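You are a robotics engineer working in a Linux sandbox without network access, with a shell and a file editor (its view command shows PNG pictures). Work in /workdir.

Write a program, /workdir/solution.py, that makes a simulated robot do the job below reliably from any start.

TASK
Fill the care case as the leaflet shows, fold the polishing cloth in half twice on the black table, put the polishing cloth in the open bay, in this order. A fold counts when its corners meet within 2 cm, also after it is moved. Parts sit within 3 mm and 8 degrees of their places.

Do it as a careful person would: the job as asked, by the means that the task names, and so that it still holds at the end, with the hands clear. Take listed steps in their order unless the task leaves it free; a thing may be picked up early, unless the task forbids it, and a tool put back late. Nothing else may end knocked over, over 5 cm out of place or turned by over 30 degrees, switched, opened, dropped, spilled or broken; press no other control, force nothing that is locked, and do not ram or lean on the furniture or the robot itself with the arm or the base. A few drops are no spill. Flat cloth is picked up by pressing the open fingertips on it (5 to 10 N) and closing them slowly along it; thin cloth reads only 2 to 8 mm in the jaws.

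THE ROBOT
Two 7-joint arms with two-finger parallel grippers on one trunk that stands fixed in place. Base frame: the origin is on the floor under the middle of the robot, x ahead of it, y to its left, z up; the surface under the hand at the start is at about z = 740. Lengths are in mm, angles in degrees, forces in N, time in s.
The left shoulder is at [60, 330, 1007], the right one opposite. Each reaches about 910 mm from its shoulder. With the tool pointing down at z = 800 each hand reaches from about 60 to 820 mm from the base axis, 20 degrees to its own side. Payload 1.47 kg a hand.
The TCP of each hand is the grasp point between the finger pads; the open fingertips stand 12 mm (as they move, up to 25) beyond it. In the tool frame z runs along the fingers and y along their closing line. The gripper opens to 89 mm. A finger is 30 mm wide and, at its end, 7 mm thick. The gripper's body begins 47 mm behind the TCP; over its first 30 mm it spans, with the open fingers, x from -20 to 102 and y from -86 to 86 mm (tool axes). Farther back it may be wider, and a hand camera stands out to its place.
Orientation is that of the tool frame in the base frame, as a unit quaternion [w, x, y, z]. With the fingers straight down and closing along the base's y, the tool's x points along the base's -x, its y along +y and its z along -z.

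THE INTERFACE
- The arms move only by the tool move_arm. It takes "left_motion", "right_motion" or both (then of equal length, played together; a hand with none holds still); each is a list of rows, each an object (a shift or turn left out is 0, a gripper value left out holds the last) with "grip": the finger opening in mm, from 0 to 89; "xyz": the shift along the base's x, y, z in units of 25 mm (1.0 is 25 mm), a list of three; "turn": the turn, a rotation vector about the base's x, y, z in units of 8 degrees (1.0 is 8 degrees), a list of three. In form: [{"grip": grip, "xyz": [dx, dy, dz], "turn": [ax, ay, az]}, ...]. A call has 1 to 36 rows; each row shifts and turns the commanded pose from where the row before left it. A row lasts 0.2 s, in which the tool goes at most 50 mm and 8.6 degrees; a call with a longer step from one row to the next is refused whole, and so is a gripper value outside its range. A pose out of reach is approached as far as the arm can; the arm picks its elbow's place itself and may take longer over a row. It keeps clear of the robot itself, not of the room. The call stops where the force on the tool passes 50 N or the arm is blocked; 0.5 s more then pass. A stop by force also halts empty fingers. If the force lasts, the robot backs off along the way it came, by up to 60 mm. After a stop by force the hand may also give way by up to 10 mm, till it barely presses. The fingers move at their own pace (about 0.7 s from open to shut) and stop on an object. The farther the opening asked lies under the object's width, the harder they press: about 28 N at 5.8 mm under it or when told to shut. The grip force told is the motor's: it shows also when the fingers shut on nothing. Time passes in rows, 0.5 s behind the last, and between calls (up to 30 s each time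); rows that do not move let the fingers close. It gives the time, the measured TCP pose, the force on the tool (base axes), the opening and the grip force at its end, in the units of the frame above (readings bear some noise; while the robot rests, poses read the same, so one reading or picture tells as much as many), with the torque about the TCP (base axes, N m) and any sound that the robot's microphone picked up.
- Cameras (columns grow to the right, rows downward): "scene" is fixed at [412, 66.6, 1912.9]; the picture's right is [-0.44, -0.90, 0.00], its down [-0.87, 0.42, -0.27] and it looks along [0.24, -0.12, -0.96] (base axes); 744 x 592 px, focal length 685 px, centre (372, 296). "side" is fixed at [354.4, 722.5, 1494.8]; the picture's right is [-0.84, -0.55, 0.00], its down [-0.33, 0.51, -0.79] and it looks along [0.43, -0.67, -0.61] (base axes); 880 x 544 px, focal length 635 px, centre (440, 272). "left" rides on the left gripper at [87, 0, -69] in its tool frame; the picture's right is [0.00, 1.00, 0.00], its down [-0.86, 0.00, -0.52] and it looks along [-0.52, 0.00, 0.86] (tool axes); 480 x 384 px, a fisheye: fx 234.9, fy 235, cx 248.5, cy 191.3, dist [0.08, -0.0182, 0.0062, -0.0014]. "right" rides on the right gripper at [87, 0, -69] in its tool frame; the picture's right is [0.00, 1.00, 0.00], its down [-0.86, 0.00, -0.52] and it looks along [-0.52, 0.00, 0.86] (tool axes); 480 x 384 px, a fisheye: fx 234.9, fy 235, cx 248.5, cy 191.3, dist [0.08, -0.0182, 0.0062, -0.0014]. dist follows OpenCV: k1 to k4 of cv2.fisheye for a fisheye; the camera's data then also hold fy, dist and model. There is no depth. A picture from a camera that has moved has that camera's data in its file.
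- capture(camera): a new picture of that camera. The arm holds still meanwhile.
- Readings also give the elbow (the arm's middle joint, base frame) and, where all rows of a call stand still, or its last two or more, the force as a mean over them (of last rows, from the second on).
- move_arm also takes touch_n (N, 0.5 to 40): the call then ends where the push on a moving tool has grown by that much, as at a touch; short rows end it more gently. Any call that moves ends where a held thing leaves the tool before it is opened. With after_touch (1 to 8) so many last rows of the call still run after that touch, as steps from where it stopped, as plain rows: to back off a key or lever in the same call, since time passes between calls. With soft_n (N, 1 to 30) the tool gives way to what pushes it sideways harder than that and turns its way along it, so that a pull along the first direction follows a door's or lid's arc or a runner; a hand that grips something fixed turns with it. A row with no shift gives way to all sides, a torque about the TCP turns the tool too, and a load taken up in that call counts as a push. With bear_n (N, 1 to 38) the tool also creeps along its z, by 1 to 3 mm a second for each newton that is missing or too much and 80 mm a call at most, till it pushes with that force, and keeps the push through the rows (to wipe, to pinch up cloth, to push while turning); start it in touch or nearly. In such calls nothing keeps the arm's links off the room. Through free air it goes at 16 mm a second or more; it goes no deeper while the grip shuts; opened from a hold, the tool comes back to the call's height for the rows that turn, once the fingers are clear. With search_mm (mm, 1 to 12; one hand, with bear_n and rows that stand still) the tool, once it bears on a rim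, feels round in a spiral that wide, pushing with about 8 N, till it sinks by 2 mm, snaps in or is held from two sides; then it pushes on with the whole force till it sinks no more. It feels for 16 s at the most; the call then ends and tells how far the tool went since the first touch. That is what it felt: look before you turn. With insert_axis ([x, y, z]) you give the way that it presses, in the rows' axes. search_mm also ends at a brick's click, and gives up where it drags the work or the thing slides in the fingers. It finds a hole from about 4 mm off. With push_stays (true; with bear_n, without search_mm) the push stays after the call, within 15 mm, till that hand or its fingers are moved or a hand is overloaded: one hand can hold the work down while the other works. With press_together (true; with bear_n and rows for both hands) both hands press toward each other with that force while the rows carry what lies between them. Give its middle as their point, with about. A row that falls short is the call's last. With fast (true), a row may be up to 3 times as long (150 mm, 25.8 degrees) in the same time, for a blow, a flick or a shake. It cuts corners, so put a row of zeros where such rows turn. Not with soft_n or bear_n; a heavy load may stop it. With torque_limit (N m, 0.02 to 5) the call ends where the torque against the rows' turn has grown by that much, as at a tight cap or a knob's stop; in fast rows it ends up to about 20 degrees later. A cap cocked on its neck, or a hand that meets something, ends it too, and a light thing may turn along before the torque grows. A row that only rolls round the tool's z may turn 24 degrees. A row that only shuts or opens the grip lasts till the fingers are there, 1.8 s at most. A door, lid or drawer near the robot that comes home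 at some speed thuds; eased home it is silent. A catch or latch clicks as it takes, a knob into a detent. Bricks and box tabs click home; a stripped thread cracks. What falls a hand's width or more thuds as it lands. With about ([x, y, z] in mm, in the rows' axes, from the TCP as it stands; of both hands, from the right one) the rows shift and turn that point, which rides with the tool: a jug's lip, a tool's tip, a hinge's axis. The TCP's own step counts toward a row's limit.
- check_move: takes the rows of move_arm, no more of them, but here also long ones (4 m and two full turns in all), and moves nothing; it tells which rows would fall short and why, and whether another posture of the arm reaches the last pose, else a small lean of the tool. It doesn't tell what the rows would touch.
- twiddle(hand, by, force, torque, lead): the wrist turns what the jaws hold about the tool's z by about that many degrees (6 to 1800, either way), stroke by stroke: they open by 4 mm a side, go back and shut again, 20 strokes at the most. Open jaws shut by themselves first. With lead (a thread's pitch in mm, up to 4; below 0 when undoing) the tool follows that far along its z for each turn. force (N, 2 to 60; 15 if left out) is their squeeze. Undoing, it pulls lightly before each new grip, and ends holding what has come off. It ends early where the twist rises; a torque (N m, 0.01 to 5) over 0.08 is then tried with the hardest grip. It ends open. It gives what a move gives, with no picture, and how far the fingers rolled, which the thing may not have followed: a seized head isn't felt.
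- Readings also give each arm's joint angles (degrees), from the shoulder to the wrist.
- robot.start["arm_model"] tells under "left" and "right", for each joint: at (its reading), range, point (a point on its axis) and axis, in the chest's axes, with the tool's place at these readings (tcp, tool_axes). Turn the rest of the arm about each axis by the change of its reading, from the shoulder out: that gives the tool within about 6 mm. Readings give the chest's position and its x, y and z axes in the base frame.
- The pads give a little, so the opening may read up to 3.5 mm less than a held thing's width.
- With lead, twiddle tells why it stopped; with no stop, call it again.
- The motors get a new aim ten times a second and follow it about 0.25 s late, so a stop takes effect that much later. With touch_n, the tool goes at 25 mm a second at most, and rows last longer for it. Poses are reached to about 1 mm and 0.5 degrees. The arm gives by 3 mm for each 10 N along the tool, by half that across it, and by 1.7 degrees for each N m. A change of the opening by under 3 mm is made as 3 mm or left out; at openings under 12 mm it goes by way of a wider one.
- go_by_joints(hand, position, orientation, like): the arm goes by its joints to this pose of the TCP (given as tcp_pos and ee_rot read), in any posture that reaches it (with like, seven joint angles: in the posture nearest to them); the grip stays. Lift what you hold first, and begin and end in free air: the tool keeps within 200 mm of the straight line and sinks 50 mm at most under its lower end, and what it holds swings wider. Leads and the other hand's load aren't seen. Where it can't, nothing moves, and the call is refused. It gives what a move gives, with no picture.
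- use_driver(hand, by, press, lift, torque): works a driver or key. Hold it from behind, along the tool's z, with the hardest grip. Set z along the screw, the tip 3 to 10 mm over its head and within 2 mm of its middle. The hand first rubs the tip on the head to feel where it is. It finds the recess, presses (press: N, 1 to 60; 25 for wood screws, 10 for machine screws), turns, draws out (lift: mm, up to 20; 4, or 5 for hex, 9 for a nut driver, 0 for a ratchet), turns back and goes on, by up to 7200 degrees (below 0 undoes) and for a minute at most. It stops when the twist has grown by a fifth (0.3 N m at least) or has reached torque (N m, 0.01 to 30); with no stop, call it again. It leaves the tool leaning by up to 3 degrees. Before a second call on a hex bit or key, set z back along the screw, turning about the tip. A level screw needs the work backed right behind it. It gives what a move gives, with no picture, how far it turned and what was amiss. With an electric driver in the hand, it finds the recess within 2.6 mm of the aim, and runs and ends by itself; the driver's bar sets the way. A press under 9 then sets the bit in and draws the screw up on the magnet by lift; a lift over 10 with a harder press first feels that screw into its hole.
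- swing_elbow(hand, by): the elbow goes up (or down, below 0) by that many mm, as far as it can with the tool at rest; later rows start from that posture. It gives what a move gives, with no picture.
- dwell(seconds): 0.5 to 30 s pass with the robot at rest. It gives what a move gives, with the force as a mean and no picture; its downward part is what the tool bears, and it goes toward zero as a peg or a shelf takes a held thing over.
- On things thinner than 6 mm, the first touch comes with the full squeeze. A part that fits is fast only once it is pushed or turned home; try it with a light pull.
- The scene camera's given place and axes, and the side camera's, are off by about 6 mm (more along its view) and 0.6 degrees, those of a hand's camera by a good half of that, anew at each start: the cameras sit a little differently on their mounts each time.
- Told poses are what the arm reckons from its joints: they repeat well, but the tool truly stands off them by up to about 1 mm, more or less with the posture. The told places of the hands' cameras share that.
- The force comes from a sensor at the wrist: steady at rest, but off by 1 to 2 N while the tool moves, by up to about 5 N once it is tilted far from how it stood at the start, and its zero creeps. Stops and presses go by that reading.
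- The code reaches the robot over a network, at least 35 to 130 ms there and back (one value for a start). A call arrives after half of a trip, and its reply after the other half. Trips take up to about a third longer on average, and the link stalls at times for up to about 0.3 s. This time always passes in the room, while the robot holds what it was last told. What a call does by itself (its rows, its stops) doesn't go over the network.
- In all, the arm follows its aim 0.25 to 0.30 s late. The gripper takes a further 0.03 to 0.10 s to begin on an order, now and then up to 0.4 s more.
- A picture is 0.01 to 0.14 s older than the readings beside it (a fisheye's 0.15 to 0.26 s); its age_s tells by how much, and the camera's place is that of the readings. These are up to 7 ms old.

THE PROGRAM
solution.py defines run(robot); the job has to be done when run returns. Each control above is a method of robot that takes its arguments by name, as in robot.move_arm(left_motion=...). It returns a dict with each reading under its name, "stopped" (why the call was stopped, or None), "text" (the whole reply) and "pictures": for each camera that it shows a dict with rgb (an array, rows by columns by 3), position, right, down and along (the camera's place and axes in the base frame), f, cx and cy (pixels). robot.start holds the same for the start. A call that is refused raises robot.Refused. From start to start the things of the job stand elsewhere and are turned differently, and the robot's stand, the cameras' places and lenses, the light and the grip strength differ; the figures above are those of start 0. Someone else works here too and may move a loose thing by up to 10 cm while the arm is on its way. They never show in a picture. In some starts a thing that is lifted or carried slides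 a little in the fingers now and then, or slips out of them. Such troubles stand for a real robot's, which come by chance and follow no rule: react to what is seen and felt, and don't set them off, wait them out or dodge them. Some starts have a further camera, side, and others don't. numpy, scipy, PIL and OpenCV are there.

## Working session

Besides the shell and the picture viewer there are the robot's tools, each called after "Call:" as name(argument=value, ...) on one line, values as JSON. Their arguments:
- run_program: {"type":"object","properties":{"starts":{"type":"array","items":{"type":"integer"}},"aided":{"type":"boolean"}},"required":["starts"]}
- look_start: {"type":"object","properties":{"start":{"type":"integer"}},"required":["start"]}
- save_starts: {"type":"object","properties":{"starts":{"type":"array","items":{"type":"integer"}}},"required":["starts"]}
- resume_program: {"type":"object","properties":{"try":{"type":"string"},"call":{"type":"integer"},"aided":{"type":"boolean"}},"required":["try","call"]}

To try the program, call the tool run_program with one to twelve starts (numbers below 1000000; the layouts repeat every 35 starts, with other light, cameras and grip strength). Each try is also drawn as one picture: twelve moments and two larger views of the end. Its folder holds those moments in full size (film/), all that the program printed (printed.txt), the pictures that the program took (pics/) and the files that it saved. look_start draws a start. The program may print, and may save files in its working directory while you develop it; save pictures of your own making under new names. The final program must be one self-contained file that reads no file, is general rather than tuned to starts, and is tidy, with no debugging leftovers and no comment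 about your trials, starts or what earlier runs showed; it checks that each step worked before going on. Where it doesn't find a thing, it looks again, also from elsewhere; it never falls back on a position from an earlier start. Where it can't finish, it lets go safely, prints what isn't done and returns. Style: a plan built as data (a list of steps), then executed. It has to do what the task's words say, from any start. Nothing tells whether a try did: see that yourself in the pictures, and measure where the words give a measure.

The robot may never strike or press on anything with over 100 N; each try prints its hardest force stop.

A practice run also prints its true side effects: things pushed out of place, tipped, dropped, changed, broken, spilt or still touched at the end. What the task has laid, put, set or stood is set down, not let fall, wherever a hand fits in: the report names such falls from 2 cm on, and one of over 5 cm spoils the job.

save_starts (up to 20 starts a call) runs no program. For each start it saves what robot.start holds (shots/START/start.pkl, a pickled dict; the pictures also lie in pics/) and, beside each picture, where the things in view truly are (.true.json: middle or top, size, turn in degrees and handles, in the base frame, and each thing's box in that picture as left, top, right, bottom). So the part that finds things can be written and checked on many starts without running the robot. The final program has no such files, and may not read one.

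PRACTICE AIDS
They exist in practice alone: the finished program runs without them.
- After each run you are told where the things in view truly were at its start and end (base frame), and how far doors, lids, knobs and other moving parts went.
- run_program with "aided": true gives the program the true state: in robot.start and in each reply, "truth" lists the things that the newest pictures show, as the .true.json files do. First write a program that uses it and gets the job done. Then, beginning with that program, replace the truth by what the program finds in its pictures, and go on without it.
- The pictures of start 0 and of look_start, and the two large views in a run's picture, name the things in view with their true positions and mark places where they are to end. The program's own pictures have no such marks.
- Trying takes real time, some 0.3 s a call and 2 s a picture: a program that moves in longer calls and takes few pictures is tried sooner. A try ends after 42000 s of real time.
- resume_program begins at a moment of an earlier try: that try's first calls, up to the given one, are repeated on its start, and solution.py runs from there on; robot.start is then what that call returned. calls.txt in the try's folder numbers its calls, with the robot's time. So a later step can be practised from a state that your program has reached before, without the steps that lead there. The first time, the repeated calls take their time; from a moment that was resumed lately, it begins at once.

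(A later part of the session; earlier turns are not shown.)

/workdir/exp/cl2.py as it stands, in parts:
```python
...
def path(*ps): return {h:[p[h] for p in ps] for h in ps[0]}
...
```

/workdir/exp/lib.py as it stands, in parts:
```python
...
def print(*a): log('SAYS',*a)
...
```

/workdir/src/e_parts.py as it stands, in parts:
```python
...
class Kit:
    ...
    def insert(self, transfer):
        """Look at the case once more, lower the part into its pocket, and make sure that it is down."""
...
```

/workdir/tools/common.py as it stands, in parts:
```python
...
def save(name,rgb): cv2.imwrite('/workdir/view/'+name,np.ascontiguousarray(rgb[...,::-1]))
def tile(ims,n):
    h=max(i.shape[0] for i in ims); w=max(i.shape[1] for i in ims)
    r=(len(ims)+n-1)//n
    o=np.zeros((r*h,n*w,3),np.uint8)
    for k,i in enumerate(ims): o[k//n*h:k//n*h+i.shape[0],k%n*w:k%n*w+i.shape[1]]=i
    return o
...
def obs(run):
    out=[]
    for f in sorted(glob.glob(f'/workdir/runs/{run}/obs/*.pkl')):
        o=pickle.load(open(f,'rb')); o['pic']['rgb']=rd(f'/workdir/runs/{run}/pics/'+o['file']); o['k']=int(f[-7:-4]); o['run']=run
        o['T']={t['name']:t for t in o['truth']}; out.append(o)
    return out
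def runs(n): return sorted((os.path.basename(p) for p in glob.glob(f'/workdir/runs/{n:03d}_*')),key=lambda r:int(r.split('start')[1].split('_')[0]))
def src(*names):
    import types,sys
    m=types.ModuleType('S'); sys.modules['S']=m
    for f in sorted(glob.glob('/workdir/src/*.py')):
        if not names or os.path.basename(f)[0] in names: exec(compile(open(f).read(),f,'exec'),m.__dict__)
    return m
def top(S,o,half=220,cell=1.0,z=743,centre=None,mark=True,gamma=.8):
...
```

View /workdir/view/a.png

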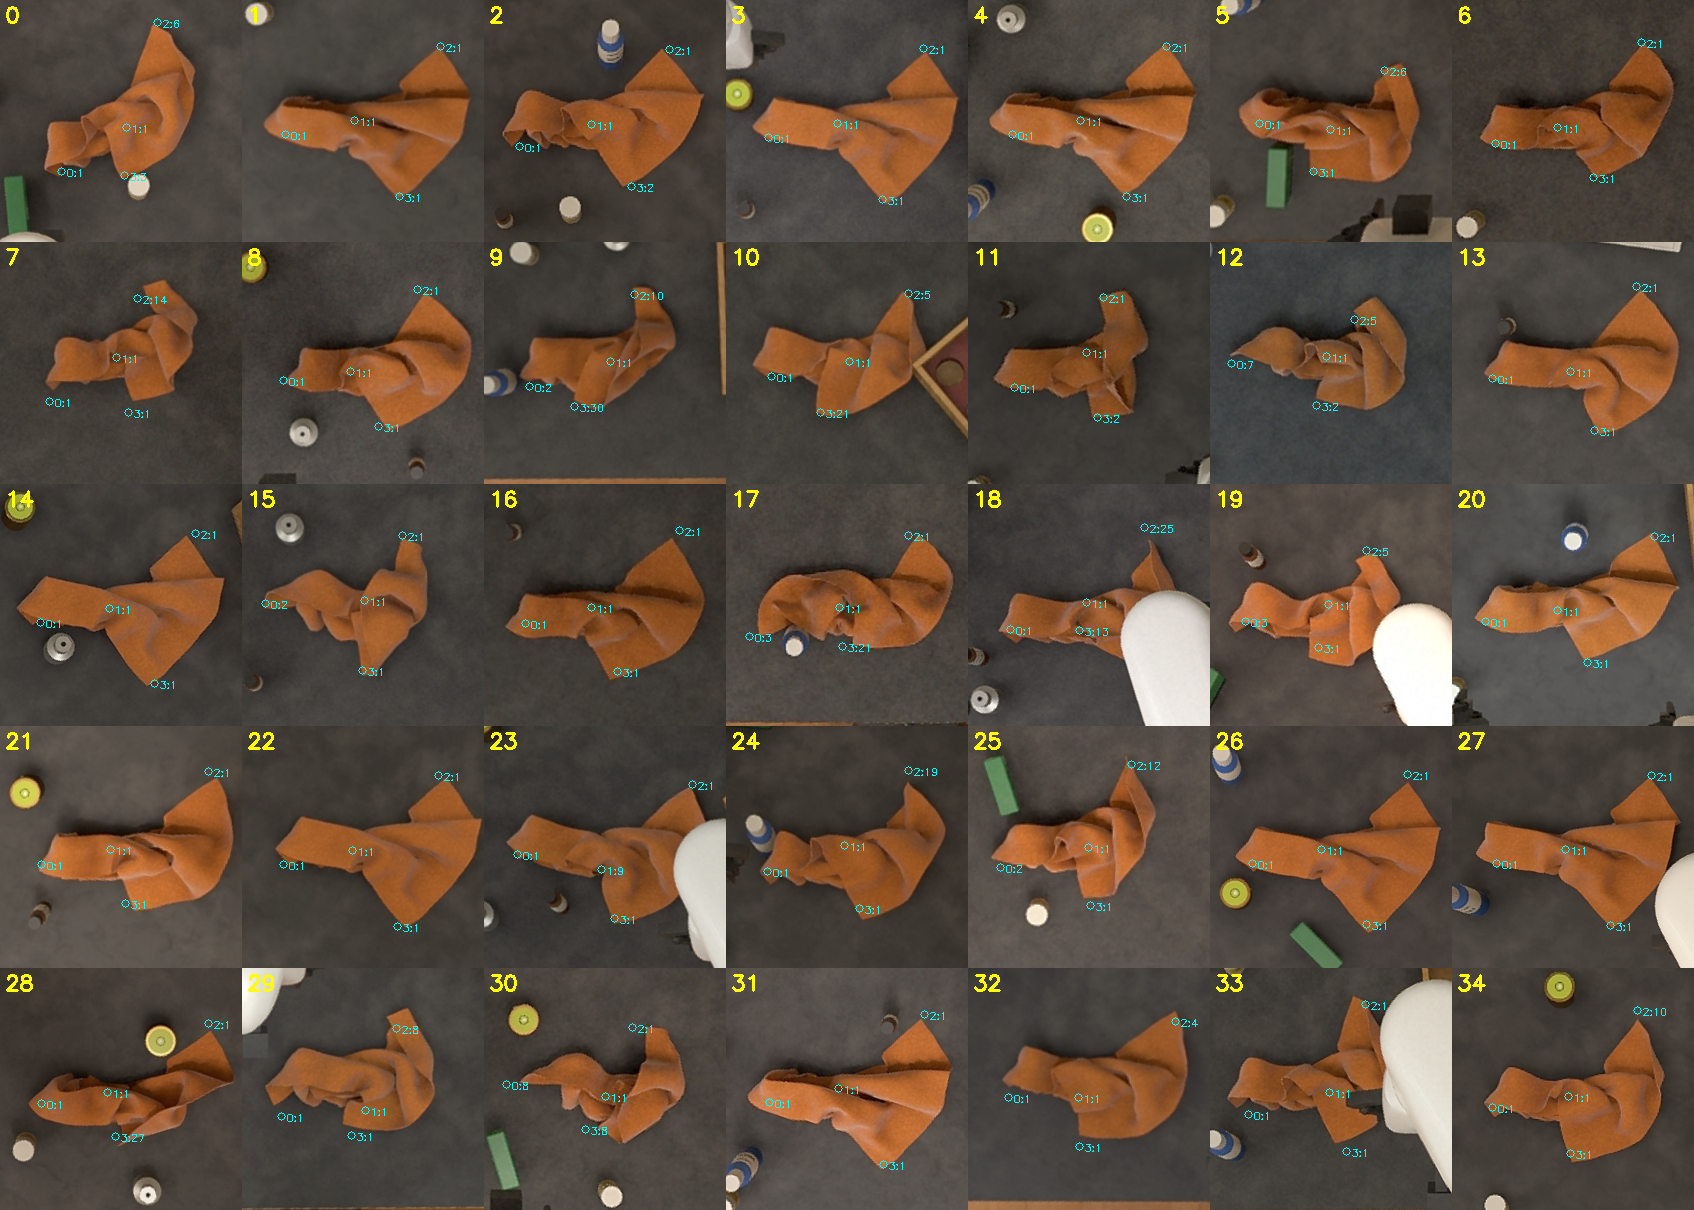

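View /workdir/view/b.png

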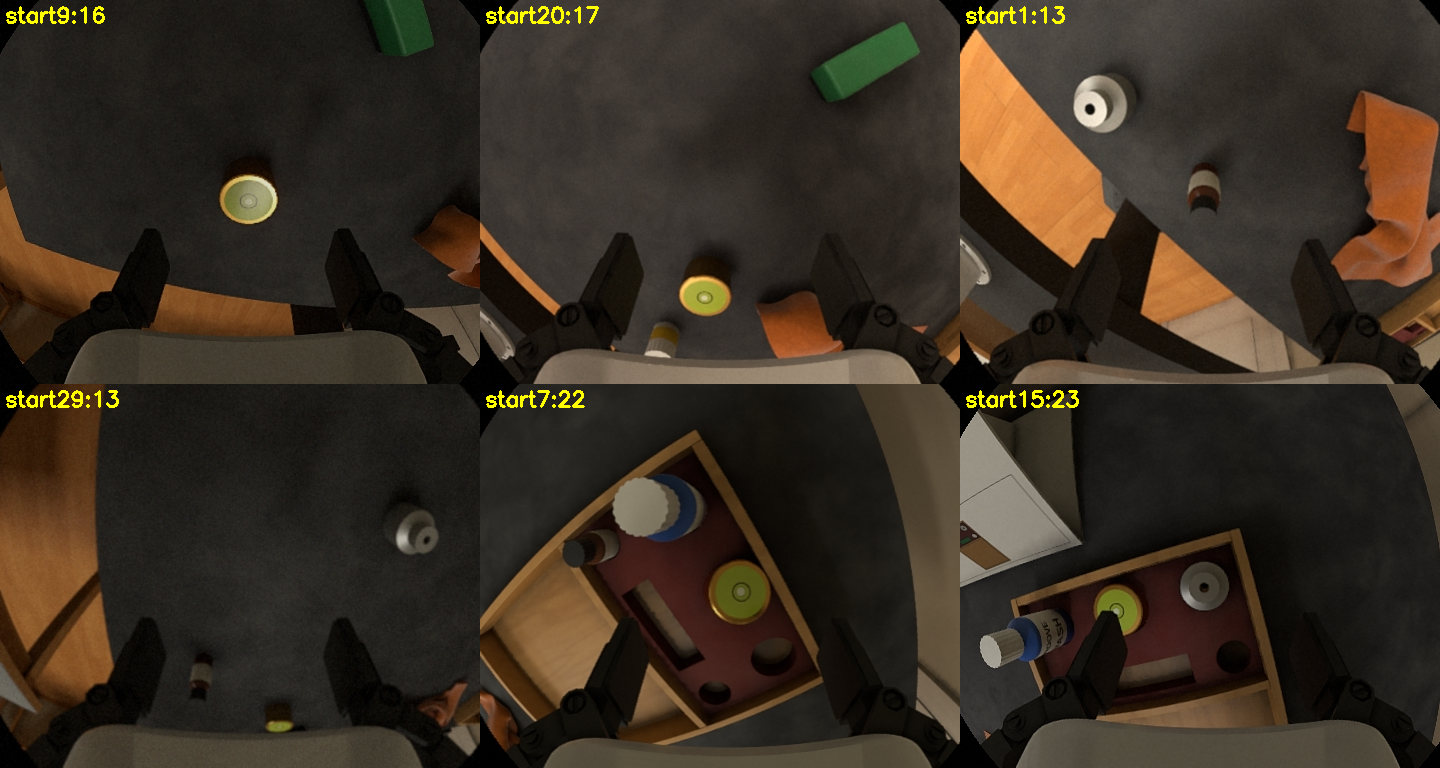

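```bash
cd /workdir; python3 -c "
import sys; sys.path.insert(0,'tools')
from common import *
S=src('a')
rs=runs(15)
print([(r,len(obs(r))) for r in rs]); print([o['tag'] for o in obs(rs[1])])
for name,sel in (('a.png',rs[:6]),('b.png',rs[6:])):
  ims=[]
  for r in sel:
    row=[top(S,o,half=230,cell=2.4) for o in obs(r) if o['cam']=='right' and o['tag'] not in ('find_case',) and 'polishing cloth' in o['T']][:10]
    row+= [np.zeros((191,191,3),np.uint8)]*(10-len(row)); ims+=row
  save(name,tile(ims,10))
"
```

```text
[('015_start0', 22), ('015_start1', 34), ('015_start4', 25), ('015_start5', 26), ('015_start6', 23), ('015_start7', 1), ('015_start8', 6), ('015_start12', 29), ('015_start13', 20), ('015_start16', 27), ('015_start17', 24), ('015_start20', 30)]
['overlook', 'look_from', 'look_from', 'look_from', 'look_from', 'experiment', 'cleared', 'cleared', 'cleared', 'overlook', 'look_from', 'look_from', 'overlook', 'look_from', 'look_from', 'look_from', 'look_from', 'look_from', 'look_from', 'look_from', 'look_from', 'look_from', 'look_from', 'look_from', 'look_from', 'look_from', 'look_from', 'overlook', 'look_from', 'look_from', 'look_from', 'look_from', 'look_from', 'look_from']
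```

View /workdir/view/a.png

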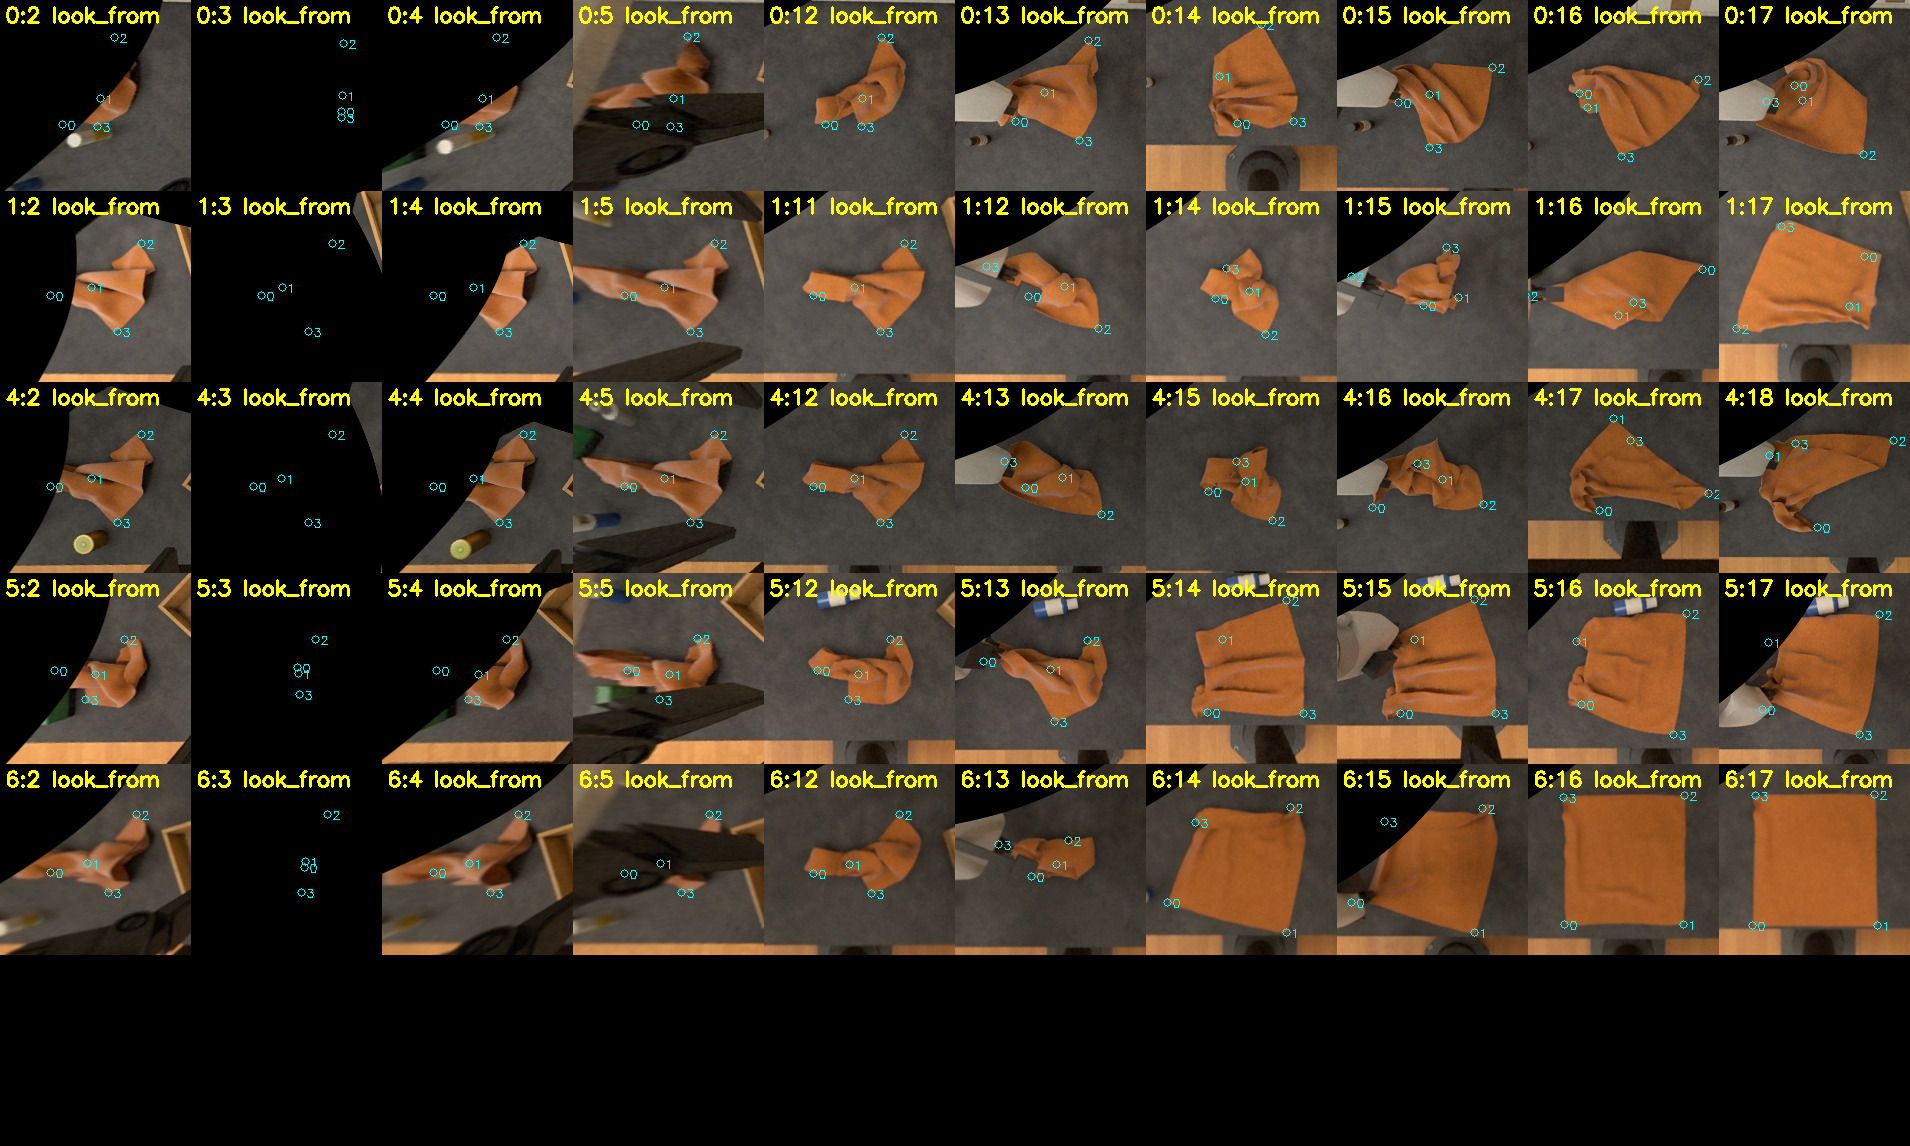

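View /workdir/view/b.png

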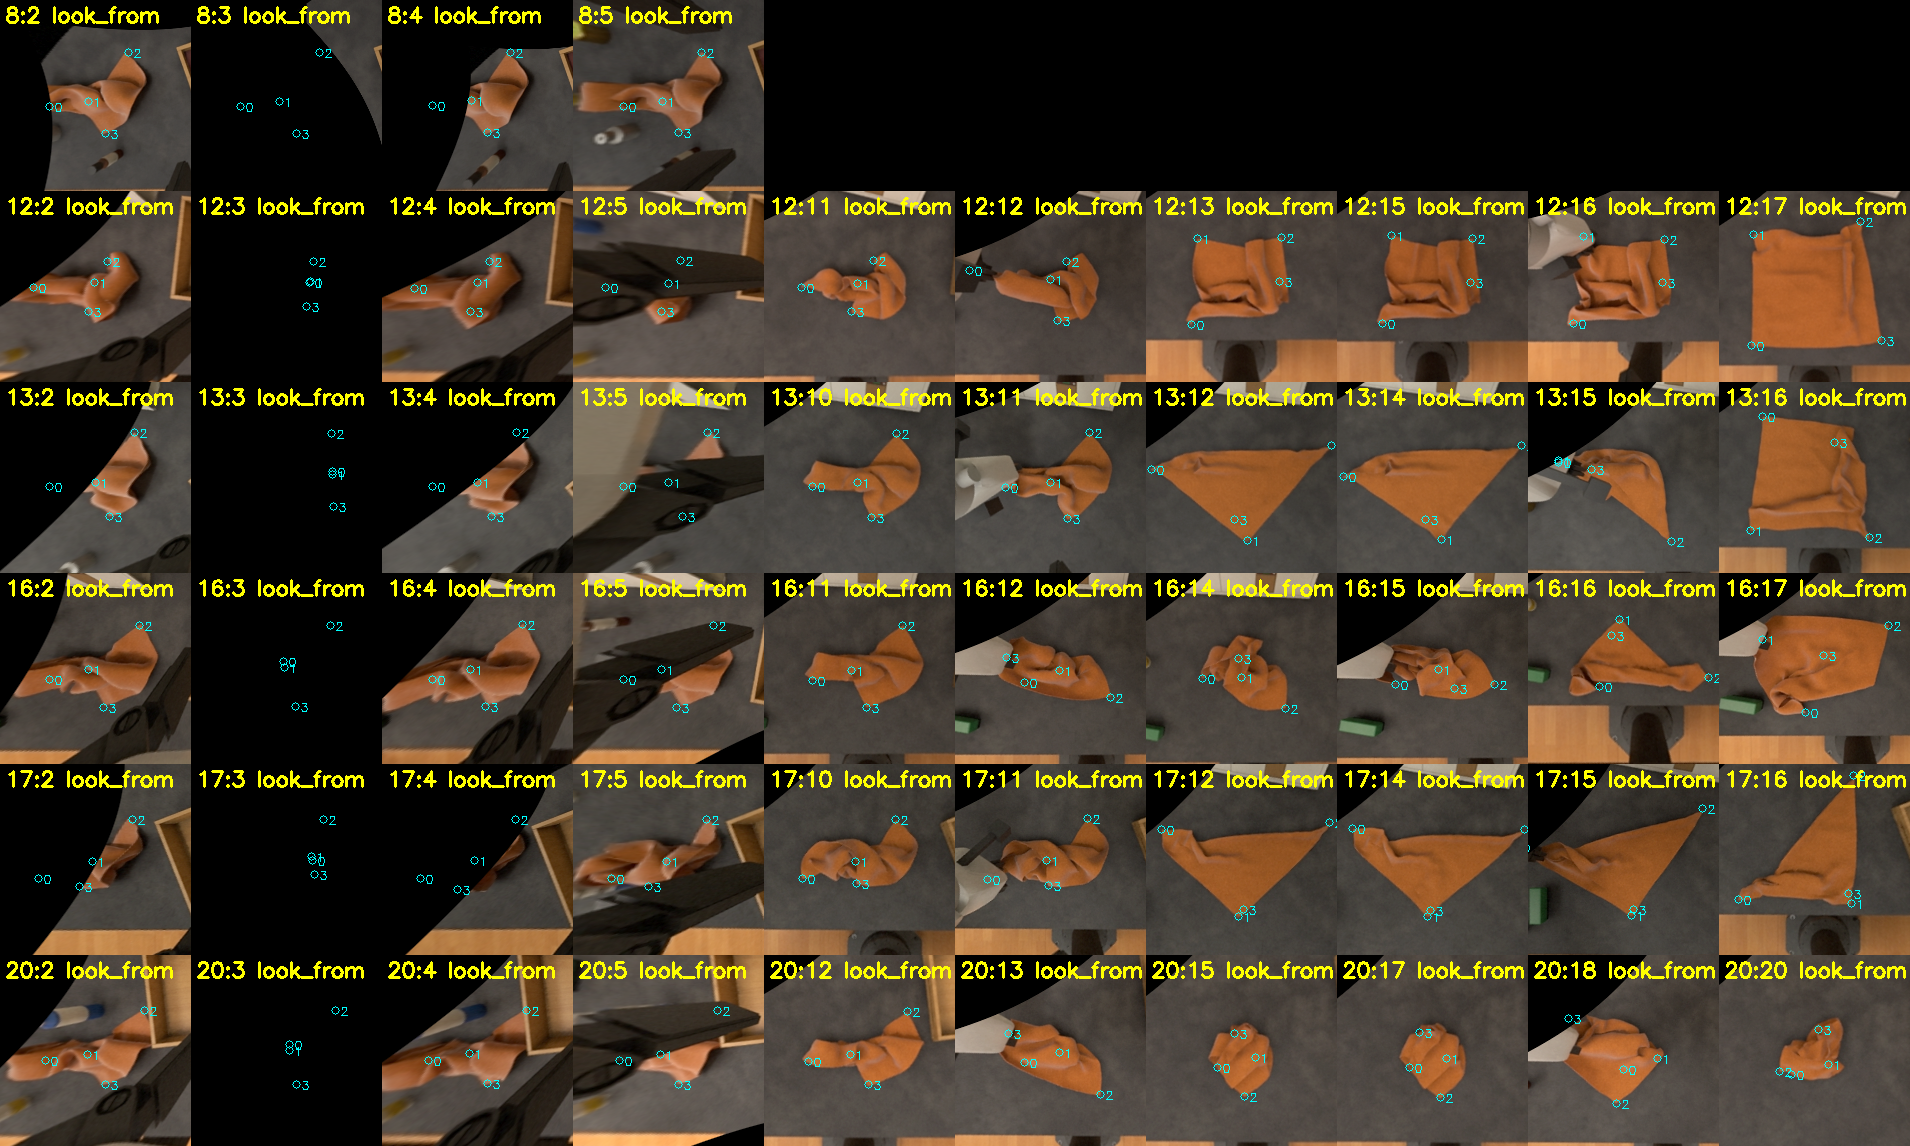

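```bash
cd /workdir; cut -c1-260 runs/015_start6/log.txt | sed 's/ J\[[^]]*\]//g' | sed -n 40,175p | cut -c1-215
```

```text
  [79.6 r222] _play l [328.7,570.1,979.2] y30 l0 F[0.0,0.2,0.2] g45.6  [[515, 60, 741], [537, -28, 741], [657, -147, 741], [467, -79, 741]] 0.26
  pic 11 scene overlook
  [83.2 r232] _play r [481.7,-97.0,1123.4] y29 l15 F[0.1,0.0,0.3] g88.7  [[515, 60, 741], [537, -28, 741], [657, -147, 741], [467, -79, 741]] 0.26
  pic 12 right look_from
SEEN [52, 227, 118, 259] 0.26 true [91, 169, 202, 147, 251, 87] 0.26
CHOSE c3/1/s0.55 c2/2/s0.95
  [87.1 r244] _play r [329.7,-570.7,980.1] y-30 l0 F[0.1,-0.1,0.0] g88.7  [[515, 60, 741], [537, -28, 741], [657, -147, 741], [467, -79, 741]] 0.26
  [91.6 r258] _play l [499.5,-90.0,788.3] y-19 l0 F[-0.1,0.1,0.1] g35.5  [[515, 60, 741], [537, -28, 741], [657, -147, 741], [467, -80, 741]] 0.26
  [92.6 r267] _play l [501.5,-89.9,770.2] y-19 l0 F[-0.1,0.1,0.1] g35.5  [[515, 60, 741], [538, -27, 741], [657, -147, 741], [455, -96, 741]] 0.27
  [100.6 r364] _play l [503.6,-90.0,766.9] y-20 l1 F[0.9,0.7,6.0] g4.8  [[516, 61, 741], [533, -35, 741], [657, -148, 741], [460, -107, 746]] 0.25
  [102.1 r381] _play l [501.5,-89.7,782.8] y-20 l0 F[0.0,0.1,0.1] g2.0  [[516, 61, 741], [533, -34, 741], [657, -148, 741], [467, -111, 741]] 0.25
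PINCH [(2.0, -20, 0)]
  [105.7 r420] _play l [574.3,66.7,843.8] y-115 l0 F[-0.1,-0.3,0.1] g2.0  [[511, 47, 741], [541, -11, 741], [590, -51, 790], [583, 100, 788]] 0.16
  [108.9 r449] _play r [475.1,-130.8,1030.7] y26 l15 F[0.1,-0.3,-0.1] g88.7  [[511, 47, 741], [541, -11, 741], [590, -50, 790], [583, 100, 788]] 0.16
  pic 13 right look_from
SECOND c2/49/s0.66
  [112.3 r480] _play r [577.0,-75.4,789.6] y-35 l0 F[0.2,0.0,0.1] g36.0  [[511, 47, 741], [541, -11, 741], [590, -51, 759], [585, 100, 789]] 0.17
  [113.4 r489] _play r [577.4,-75.2,770.6] y-35 l0 F[0.1,0.0,2.4] g36.0  [[511, 47, 741], [541, -11, 741], [591, -52, 742], [587, 99, 789]] 0.17
  [117.0 r538] _play r [578.1,-75.7,769.4] y-35 l0 F[-1.0,-1.3,7.3] g1.5  [[511, 47, 741], [541, -8, 741], [577, -60, 742], [586, 100, 789]] 0.17
  [118.4 r552] _play r [577.3,-75.0,783.6] y-35 l0 F[0.1,0.0,-0.2] g1.5  [[511, 47, 741], [541, -8, 741], [574, -60, 751], [586, 100, 789]] 0.17
PINCH [(1.5, -35, 0)]
  [120.9 r576] _play l [434.9,112.4,1084.2] y-115 l0 F[0.2,0.1,-0.2] g2.0 r [433.7,-72.5,1082.5] y-35 l0 F[0.3,0.0,0.0] g1.5  [[408, 135, 804], [468, -58, 766], [429, -53, 1052], [437, 147, 1029]] 0.15
  [123.0 r597] _play l [433.6,138.9,1083.8] y-115 l0 F[0.1,-1.1,-0.1] g2.0 r [434.2,-99.6,1083.0] y-35 l0 F[0.5,1.4,-0.1] g1.5 stopped in row 8 (left hand): the force on the tool changed by as much as was ask
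  [127.0 r636] _play l [644.7,136.3,771.7] y-135 l0 F[-0.4,-0.8,0.9] g2.0 r [644.2,-96.6,771.4] y-45 l0 F[0.1,0.9,0.7] g1.5  [[422, 233, 741], [348, -53, 743], [635, -77, 744], [627, 164, 741]] 0.79
  [127.8 r643] _play l [645.0,136.7,771.2] y-135 l0 F[-0.4,-1.3,1.6] g2.0 r [644.1,-96.6,770.1] y-45 l0 F[0.4,0.9,1.6] g1.5  [[422, 233, 741], [348, -53, 743], [635, -77, 743], [628, 164, 741]] 0.79
  [136.9 r730] _play l [645.2,136.3,767.0] y-135 l0 F[0.3,-0.2,3.8] g40.0 r [645.0,-96.7,765.2] y-45 l1 F[0.1,-0.4,3.5] g40.0  [[420, 233, 741], [350, -54, 743], [650, -63, 740], [617, 165, 741]] 0.79
  [138.3 r744] _play l [644.9,137.2,843.1] y-135 l0 F[0.2,0.1,0.0] g40.0 r [644.2,-97.1,843.8] y-45 l0 F[0.2,0.0,0.4] g40.0  [[420, 233, 741], [349, -54, 743], [650, -62, 741], [614, 167, 741]] 0.8
LAY 1.0 234 [-180, 0]
  [139.8 r747] _play l [644.3,136.1,923.4] y-135 l0 F[0.0,0.2,0.2] g40.0  [[420, 233, 741], [349, -54, 743], [650, -62, 741], [614, 167, 741]] 0.8
  [145.2 r760] _play l [329.9,569.3,978.4] y30 l0 F[0.1,0.2,0.0] g40.0  [[420, 233, 741], [349, -54, 743], [650, -62, 741], [614, 167, 741]] 0.8
  [146.6 r764] _play r [644.2,-97.3,903.8] y-45 l0 F[-0.1,0.0,0.0] g40.0  [[420, 233, 741], [349, -54, 743], [650, -62, 741], [614, 167, 741]] 0.8
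  [150.0 r772] _play r [471.7,-20.1,1123.0] y37 l15 F[0.2,0.3,0.0] g88.7  [[420, 233, 741], [349, -54, 743], [650, -62, 741], [614, 167, 741]] 0.8
  pic 14 right look_from
SEEN [239, 228, 300, 291] 0.8 true [296, 301, 232, 205, 374, 345] 0.8
CHOSE c0/1/s0.95 c1/1/s0.83
  [154.2 r782] _play r [329.0,-569.8,979.4] y-30 l0 F[0.0,-0.1,0.4] g88.7  [[420, 233, 741], [349, -54, 743], [650, -62, 741], [614, 167, 741]] 0.8
  [158.0 r790] _play l [436.1,198.7,788.7] y117 l0 F[0.1,0.3,0.3] g36.0  [[420, 233, 741], [349, -54, 743], [650, -62, 741], [614, 167, 741]] 0.8
  [159.0 r794] _play l [437.5,200.4,769.7] y117 l0 F[0.3,0.0,0.3] g36.0  [[420, 233, 741], [349, -54, 743], [650, -62, 741], [614, 167, 741]] 0.8
  [162.2 r821] _play l [437.5,200.3,765.9] y117 l1 F[-1.0,-0.8,7.0] g2.4  [[422, 232, 753], [349, -43, 743], [649, -62, 742], [614, 171, 744]] 0.76
  [163.7 r833] _play l [436.9,200.8,784.1] y117 l0 F[0.2,0.2,0.1] g2.4  [[421, 232, 771], [349, -43, 743], [649, -62, 741], [614, 171, 745]] 0.76
PINCH [(2.4, 117, 0)]
  [167.1 r861] _play r [377.0,-43.9,1030.4] y42 l15 F[-0.3,0.0,0.3] g88.7  [[421, 233, 771], [349, -43, 743], [649, -62, 741], [614, 171, 745]] 0.76
  pic 15 right look_from
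SECOND c1/1/s0.87
  [169.7 r880] _play r [377.9,-24.3,789.5] y32 l0 F[-0.4,0.0,0.4] g36.0  [[421, 233, 771], [349, -43, 743], [649, -62, 741], [614, 171, 745]] 0.76
  [170.7 r886] _play r [377.7,-23.9,769.3] y32 l0 F[-0.1,0.1,0.3] g36.0  [[421, 233, 771], [349, -43, 743], [649, -62, 741], [614, 171, 745]] 0.76
  [174.9 r925] _play r [379.2,-22.5,766.7] y32 l0 F[-0.3,0.9,5.9] g1.2  [[421, 232, 771], [349, -41, 750], [638, -76, 742], [613, 170, 746]] 0.72
  [176.3 r942] _play r [377.1,-23.4,783.5] y32 l0 F[0.2,0.2,0.0] g1.2  [[421, 232, 771], [346, -44, 754], [638, -75, 742], [613, 170, 746]] 0.74
PINCH [(1.2, 32, 0)]
  [179.2 r975] _play l [614.8,134.1,1082.9] y117 l1 F[0.1,0.3,0.1] g2.0 r [614.4,-93.7,1083.8] y32 l0 F[-0.1,0.2,0.2] g1.2  [[599, 165, 1069], [585, -115, 1055], [602, -105, 776], [663, 144, 808]] 0.18
  [180.4 r989] _play l [614.7,138.7,1082.6] y117 l1 F[0.0,-1.7,0.0] g2.0 r [615.0,-98.3,1084.6] y32 l0 F[-0.2,2.1,-0.1] g1.2 stopped in row 3 (right hand): the force on the tool changed by as much as was ask
  [184.1 r1032] _play l [405.2,136.7,770.8] y129 l0 F[0.1,-0.3,0.1] g2.0 r [404.4,-96.4,772.0] y45 l0 F[0.1,0.6,0.3] g1.2  [[383, 163, 756], [379, -123, 742], [686, -126, 741], [679, 161, 752]] 0.91
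  [184.9 r1042] _play l [405.3,136.6,770.8] y129 l0 F[0.4,-0.1,0.6] g2.0 r [404.6,-96.5,771.0] y45 l0 F[-0.2,0.5,0.4] g1.2  [[383, 162, 756], [379, -122, 742], [686, -126, 741], [679, 161, 752]] 0.91
  [188.3 r1072] _play l [405.9,137.4,765.1] y129 l0 F[-0.7,0.2,4.8] g39.6 r [404.8,-96.7,766.1] y45 l0 F[-0.6,-0.3,4.5] g40.5  [[381, 159, 746], [374, -121, 743], [686, -126, 741], [679, 162, 751]] 0.94
  [189.8 r1078] _play l [405.6,137.0,843.8] y129 l0 F[0.1,0.3,0.1] g39.6 r [404.9,-96.1,844.4] y45 l0 F[-0.2,0.2,0.0] g40.5  [[378, 161, 747], [376, -123, 742], [686, -126, 741], [679, 162, 751]] 0.95
LAY -1.0 233 [0, -180]
  [191.2 r1082] _play l [404.8,137.3,924.0] y129 l0 F[0.1,0.3,0.2] g39.6  [[378, 161, 747], [376, -123, 742], [686, -126, 741], [679, 162, 751]] 0.95
  [194.8 r1090] _play l [330.3,570.9,979.3] y30 l0 F[0.1,-0.1,0.1] g39.6  [[378, 161, 747], [376, -123, 742], [686, -126, 741], [679, 162, 751]] 0.95
  [196.3 r1094] _play r [405.0,-96.2,904.5] y45 l0 F[-0.1,0.0,0.1] g40.5  [[378, 161, 747], [376, -123, 742], [686, -126, 741], [679, 162, 751]] 0.95
  [198.5 r1099] _play r [472.3,-20.5,1123.7] y37 l15 F[0.0,0.1,0.2] g88.7  [[378, 161, 747], [376, -123, 742], [686, -126, 741], [679, 162, 751]] 0.95
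  pic 16 right look_from
SEEN [303, 289, 310, 282] 0.97 true [284, 310, 288, 301, 421, 416] 0.95
  [203.0 r1115] _play l [393.5,148.9,789.1] y60 l0 F[0.0,0.2,0.2] g0.0 r [390.8,-106.9,791.0] y-60 l0 F[0.2,-0.1,0.3] g0.0  [[378, 161, 747], [376, -123, 742], [686, -126, 741], [679, 162, 751]] 0.95
  [204.0 r1120] _play l [393.8,149.0,767.4] y60 l0 F[0.1,0.2,0.2] g0.0 r [390.8,-106.8,769.1] y-60 l0 F[-0.4,0.0,0.0] g0.0  [[378, 161, 742], [376, -123, 742], [686, -126, 741], [679, 162, 751]] 0.95
  [206.7 r1143] _play l [365.6,157.4,765.7] y60 l0 F[1.2,-1.5,2.8] g0.0 r [363.1,-116.2,766.0] y-60 l0 F[0.9,1.7,2.7] g0.0  [[350, 169, 741], [348, -132, 742], [666, -126, 741], [660, 159, 751]] 1.0
  [208.1 r1150] _play l [365.5,158.0,823.9] y60 l0 F[0.1,0.4,0.0] g0.0 r [362.7,-116.2,824.2] y-60 l0 F[-0.1,0.0,0.2] g0.0  [[350, 167, 745], [349, -131, 742], [666, -126, 741], [660, 159, 751]] 1.0
SMOOTH
  [209.6 r1154] _play l [365.9,157.9,924.1] y60 l0 F[0.1,0.2,0.1] g0.0  [[350, 167, 745], [349, -131, 742], [666, -126, 741], [660, 159, 751]] 1.0
  [212.5 r1162] _play l [329.5,570.3,980.2] y30 l0 F[0.0,0.2,0.0] g0.0  [[350, 167, 745], [349, -131, 742], [666, -126, 741], [660, 159, 751]] 1.0
  [214.0 r1165] _play r [362.2,-116.4,904.8] y-60 l0 F[-0.1,0.1,0.2] g0.0  [[350, 167, 745], [349, -131, 742], [666, -126, 741], [660, 159, 751]] 1.0
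  [217.8 r1174] _play r [479.6,-19.5,1123.4] y37 l15 F[0.2,0.2,0.0] g88.7  [[350, 167, 745], [349, -131, 742], [666, -126, 741], [660, 159, 751]] 1.0
  pic 17 right look_from
  [219.7 r1180] _play r [454.5,-22.8,1163.5] y38 l15 F[0.2,0.1,0.2] g88.7  [[350, 167, 745], [349, -131, 742], [666, -126, 741], [660, 159, 751]] 1.0
  pic 18 right look_from
SEEN [313, 287, 315, 295] 1.01 true [298, 317, 285, 310, 431, 425] 1.0
FLAT after 3
  [224.8 r1194] _play l [505.1,148.1,782.0] y-90 l0 F[0.0,0.3,0.0] g77.5 r [507.3,-111.5,781.7] y90 l0 F[0.2,0.3,0.2] g78.0  [[350, 167, 745], [349, -131, 742], [666, -126, 741], [660, 159, 751]] 1.0
  [225.8 r1198] _play l [506.2,148.3,761.1] y-90 l0 F[0.2,0.0,0.3] g77.5 r [507.2,-111.6,761.2] y90 l0 F[-0.2,0.3,0.1] g78.0  [[350, 167, 745], [349, -131, 742], [666, -126, 741], [660, 159, 751]] 1.0
  [236.3 r1289] _play l [507.8,146.9,766.2] y-90 l0 F[-0.9,0.1,9.3] g4.8 r [509.7,-110.0,766.6] y90 l0 F[0.5,-0.7,10.6] g4.8  [[385, 168, 745], [386, -131, 742], [635, -130, 741], [628, 159, 750]] 0.8
  [237.7 r1302] _play l [505.3,148.0,783.0] y-90 l0 F[0.0,0.2,0.0] g3.6 r [506.7,-111.5,781.8] y90 l0 F[0.1,0.2,0.1] g4.4  [[382, 167, 746], [381, -130, 742], [631, -128, 741], [624, 159, 751]] 0.8
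PINCH [(3.6, -90, 0), (4.4, 90, 0)]
  [239.9 r1322] _play l [505.5,147.7,915.1] y-90 l0 F[-0.1,0.1,-0.2] g3.6 r [506.9,-111.5,914.5] y90 l0 F[0.2,0.3,-0.1] g4.4  [[499, 169, 764], [502, -129, 761], [503, -127, 763], [515, 159, 769]] 0.11
  [243.2 r1357] _play l [304.8,149.6,916.4] y-90 l0 F[0.0,0.1,-0.1] g3.6 r [304.4,-109.6,916.1] y90 l0 F[0.1,0.3,-0.1] g4.4  [[291, 170, 766], [300, -128, 763], [302, -126, 766], [317, 160, 771]] 0.11
  [247.6 r1411] _play l [594.9,150.1,775.2] y-90 l0 F[0.0,0.0,0.3] g3.6 r [595.3,-109.5,775.9] y90 l0 F[-0.3,0.2,0.4] g4.8  [[469, 169, 752], [467, -128, 743], [477, -131, 742], [475, 162, 748]] 0.45
  [249.0 r1425] fold l [594.8,150.1,775.2] y-90 l0 F[0.1,0.1,0.1] g25.7 r [595.2,-109.5,775.9] y90 l0 F[0.0,0.1,0.2] g25.7  [[469, 169, 752], [467, -128, 743], [477, -131, 742], [474, 161, 749]] 0.47
  [251.1 r1436] _play l [650.5,149.7,843.9] y-90 l0 F[0.1,0.2,0.1] g25.7 r [649.9,-109.9,844.9] y90 l0 F[0.0,0.4,0.0] g25.7  [[469, 169, 752], [467, -128, 743], [477, -131, 742], [474, 161, 749]] 0.47
  [252.5 r1439] _play l [650.0,150.2,923.6] y-90 l0 F[0.0,0.2,-0.1] g25.7  [[469, 169, 752], [467, -128, 743], [477, -131, 742], [474, 161, 749]] 0.47
  [256.7 r1449] _play l [330.4,569.9,980.1] y30 l0 F[-0.1,0.2,0.1] g25.7  [[469, 169, 752], [467, -128, 743], [477, -131, 742], [474, 161, 749]] 0.47
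  [258.2 r1452] _play r [649.7,-109.4,904.4] y90 l0 F[0.0,0.2,-0.1] g25.7  [[469, 169, 752], [467, -128, 743], [477, -131, 742], [474, 161, 749]] 0.47
  [261.0 r1459] _play r [501.0,-18.4,1075.8] y35 l15 F[0.3,-0.1,-0.1] g88.7  [[469, 169, 752], [467, -128, 743], [477, -131, 742], [474, 161, 749]] 0.47
  pic 19 right look_from
SEEN [143, 293, 137, 297] 0.47 true [297, 10, 292, 10, 300, 289] 0.47
HALVED False
  [264.1 r1468] _play r [539.3,20.4,778.0] y-0 l0 F[0.1,0.1,0.0] g88.7  [[469, 169, 752], [467, -128, 743], [477, -131, 742], [474, 161, 749]] 0.47
  [265.2 r1473] _play r [539.0,20.2,757.2] y-0 l0 F[0.1,-0.2,0.1] g88.7  [[469, 169, 752], [467, -128, 743], [477, -131, 742], [474, 161, 749]] 0.47
  [271.0 r1527] _play r [536.1,22.1,754.6] y89 l0 F[-0.1,0.6,4.6] g88.7  [[384, -42, 752], [678, -57, 743], [682, -47, 742], [392, -35, 750]] 0.48
  [272.4 r1535] _play r [535.2,20.2,823.4] y90 l0 F[0.1,0.0,0.0] g88.7  [[384, -42, 753], [679, -57, 743], [682, -47, 742], [392, -34, 750]] 0.48
  [273.9 r1538] _play r [535.5,20.4,903.3] y90 l0 F[0.1,0.1,-0.1] g88.7  [[384, -42, 753], [679, -57, 743], [682, -47, 742], [392, -34, 750]] 0.48
  [276.5 r1545] _play r [471.6,-19.7,1074.2] y37 l15 F[0.2,0.1,0.1] g88.7  [[384, -42, 753], [679, -57, 743], [682, -47, 742], [392, -34, 750]] 0.48
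  pic 20 right look_from
SEEN [299, 140, 296, 137] 0.47 true [296, 10, 290, 12, 298, 288] 0.48
TURNED False
  [281.8 r1561] _play l [538.8,84.6,783.4] y87 l3 F[-0.1,0.1,0.2] g72.1 r [530.0,-39.6,782.6] y-93 l0 F[0.0,0.1,0.2] g72.8  [[384, -42, 753], [679, -57, 743], [682, -47, 742], [392, -34, 750]] 0.48
  [282.8 r1569] _play l [538.7,84.4,762.3] y87 l3 F[0.2,0.3,0.6] g72.4 r [530.2,-39.7,762.5] y-94 l0 F[0.3,0.5,0.3] g72.8  [[382, -42, 752], [679, -49, 742], [681, -41, 742], [391, -35, 749]] 0.47
  [292.9 r1727] _play l [540.3,82.7,767.9] y87 l3 F[0.2,-0.4,8.8] g7.7 r [530.8,-37.9,767.7] y-93 l1 F[-2.0,-0.4,9.3] g3.6  [[411, -40, 751], [647, -47, 742], [665, -30, 743], [415, -31, 747]] 0.37
  [294.8 r1758] _play l [538.3,84.0,783.4] y87 l3 F[0.1,0.1,-0.1] g3.6 r [529.9,-40.1,781.5] y-94 l0 F[0.1,-0.1,0.0] g3.6  [[412, -42, 752], [647, -42, 742], [664, -24, 742], [416, -33, 748]] 0.37
PINCH [(3.6, 86, 3), (3.6, -94, 0)]
  [296.9 r1789] _play l [538.3,84.6,906.0] y87 l3 F[0.2,0.3,-0.2] g3.6 r [529.6,-39.5,904.1] y-94 l0 F[0.0,0.2,0.0] g3.6  [[513, -58, 762], [560, -39, 767], [548, -7, 746], [545, -45, 765]] 0.08
  [300.3 r1842] _play l [305.3,83.3,906.5] y90 l3 F[0.2,0.2,-0.1] g3.6 r [304.6,-42.0,907.5] y-90 l0 F[0.3,0.0,-0.1] g3.6  [[290, -63, 766], [333, -42, 771], [334, -7, 751], [318, -50, 768]] 0.09
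  [304.8 r1917] _play l [595.7,83.0,778.3] y90 l3 F[-1.6,-0.1,5.0] g4.4 r [594.4,-41.8,776.9] y-90 l0 F[-0.1,0.6,0.4] g3.6  [[478, -61, 750], [501, -49, 741], [471, -18, 741], [482, -54, 747]] 0.23
  [306.8 r1944] fold l [596.8,82.8,779.2] y90 l3 F[0.1,0.2,0.1] g26.0 r [594.8,-41.3,777.0] y-90 l0 F[0.0,-0.1,0.1] g25.7  [[478, -58, 749], [501, -48, 741], [473, -16, 741], [483, -53, 747]] 0.24
  [308.8 r1960] _play l [650.2,83.5,844.5] y90 l3 F[0.0,0.3,-0.1] g26.0 r [649.4,-41.6,844.8] y-90 l0 F[0.1,0.0,0.1] g25.7  [[504, -72, 746], [502, -48, 741], [474, -17, 741], [493, -55, 748]] 0.29
  [310.2 r1963] _play l [650.6,83.8,924.5] y90 l3 F[0.3,0.3,-0.1] g26.0  [[504, -72, 746], [502, -48, 741], [474, -17, 741], [493, -55, 748]] 0.29
  [313.8 r1971] _play l [330.4,570.2,979.7] y30 l0 F[0.0,0.2,0.2] g26.0  [[504, -72, 746], [502, -48, 741], [474, -17, 741], [493, -55, 748]] 0.29
  [315.3 r1975] _play r [650.0,-42.0,904.9] y-90 l0 F[0.1,0.0,-0.2] g25.7  [[504, -72, 746], [502, -48, 741], [474, -17, 741], [493, -55, 748]] 0.29
  [319.9 r1986] _play r [500.6,-18.1,959.2] y35 l15 F[0.2,0.2,0.3] g88.7  [[504, -72, 746], [502, -48, 741], [474, -17, 741], [493, -55, 748]] 0.29
  pic 21 right look_from
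SEEN [160, 154, 142, 156] 0.27 true [25, 42, 43, 20, 63, 13] 0.29
QUARTERED True
  [324.8 r1996] _play r [589.0,3.3,779.7] y-84 l0 F[0.2,0.4,0.2] g88.7  [[504, -72, 746], [502, -48, 741], [474, -17, 741], [493, -55, 748]] 0.29
  [326.0 r2003] _play r [588.2,2.1,757.9] y-84 l0 F[0.1,0.1,0.0] g88.7  [[508, -74, 746], [506, -50, 741], [478, -19, 741], [496, -57, 748]] 0.29
  [330.8 r2066] _play r [591.1,5.4,770.0] y-84 l0 F[-2.0,-0.4,12.6] g8.8  [[548, -62, 768], [539, -43, 741], [515, -22, 741], [534, -52, 749]] 0.19
  [332.3 r2095] _play r [588.9,3.1,779.5] y-84 l0 F[-0.2,0.3,0.4] g6.5  [[546, -67, 763], [541, -44, 741], [515, -24, 741], [533, -55, 749]] 0.19
PINCH [(6.5, -84, 0)]
  [337.5 r2191] _play r [390.6,-447.4,949.4] y-73 l0 F[0.2,0.1,-0.1] g6.0  [[360, -502, 873], [404, -495, 863], [405, -469, 843], [398, -502, 861]] 0.12
  [341.4 r2251] _play r [534.2,-402.5,784.3] y-73 l1 F[0.0,0.0,1.3] g6.5  [[505, -478, 781], [500, -473, 749], [475, -460, 749], [493, -477, 758]] 0.19
  [345.8 r2325] _play r [573.9,-390.6,763.6] y-73 l1 F[-1.8,-0.1,6.2] g88.7  [[508, -483, 776], [496, -473, 749], [471, -459, 749], [489, -478, 758]] 0.22
  [347.4 r2339] _play r [573.6,-390.4,889.2] y-73 l0 F[0.0,0.1,-0.2] g87.6  [[508, -486, 772], [496, -473, 749], [471, -460, 749], [488, -478, 757]] 0.23
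  [348.7 r2342] _play r [573.8,-390.5,904.5] y-73 l0 F[-0.3,0.1,-0.2] g87.6  [[508, -486, 772], [496, -473, 749], [471, -460, 749], [488, -478, 757]] 0.23
  [351.7 r2350] _play r [477.7,-376.9,966.0] y-6 l15 F[0.1,-0.2,-0.1] g87.6  [[508, -486, 772], [496, -473, 749], [471, -460, 749], [488, -478, 757]] 0.23
  pic 22 right look_from
SEEN [160, 154, 112, 163] 0.25 true [29, 28, 26, 26, 51, 12] 0.23
INBAY False
  [354.2 r2358] _play r [330.1,-570.5,979.2] y-30 l0 F[-0.1,0.0,-0.1] g87.6  [[508, -486, 772], [496, -473, 749], [471, -460, 749], [488, -478, 757]] 0.23
  pic 23 side end
```

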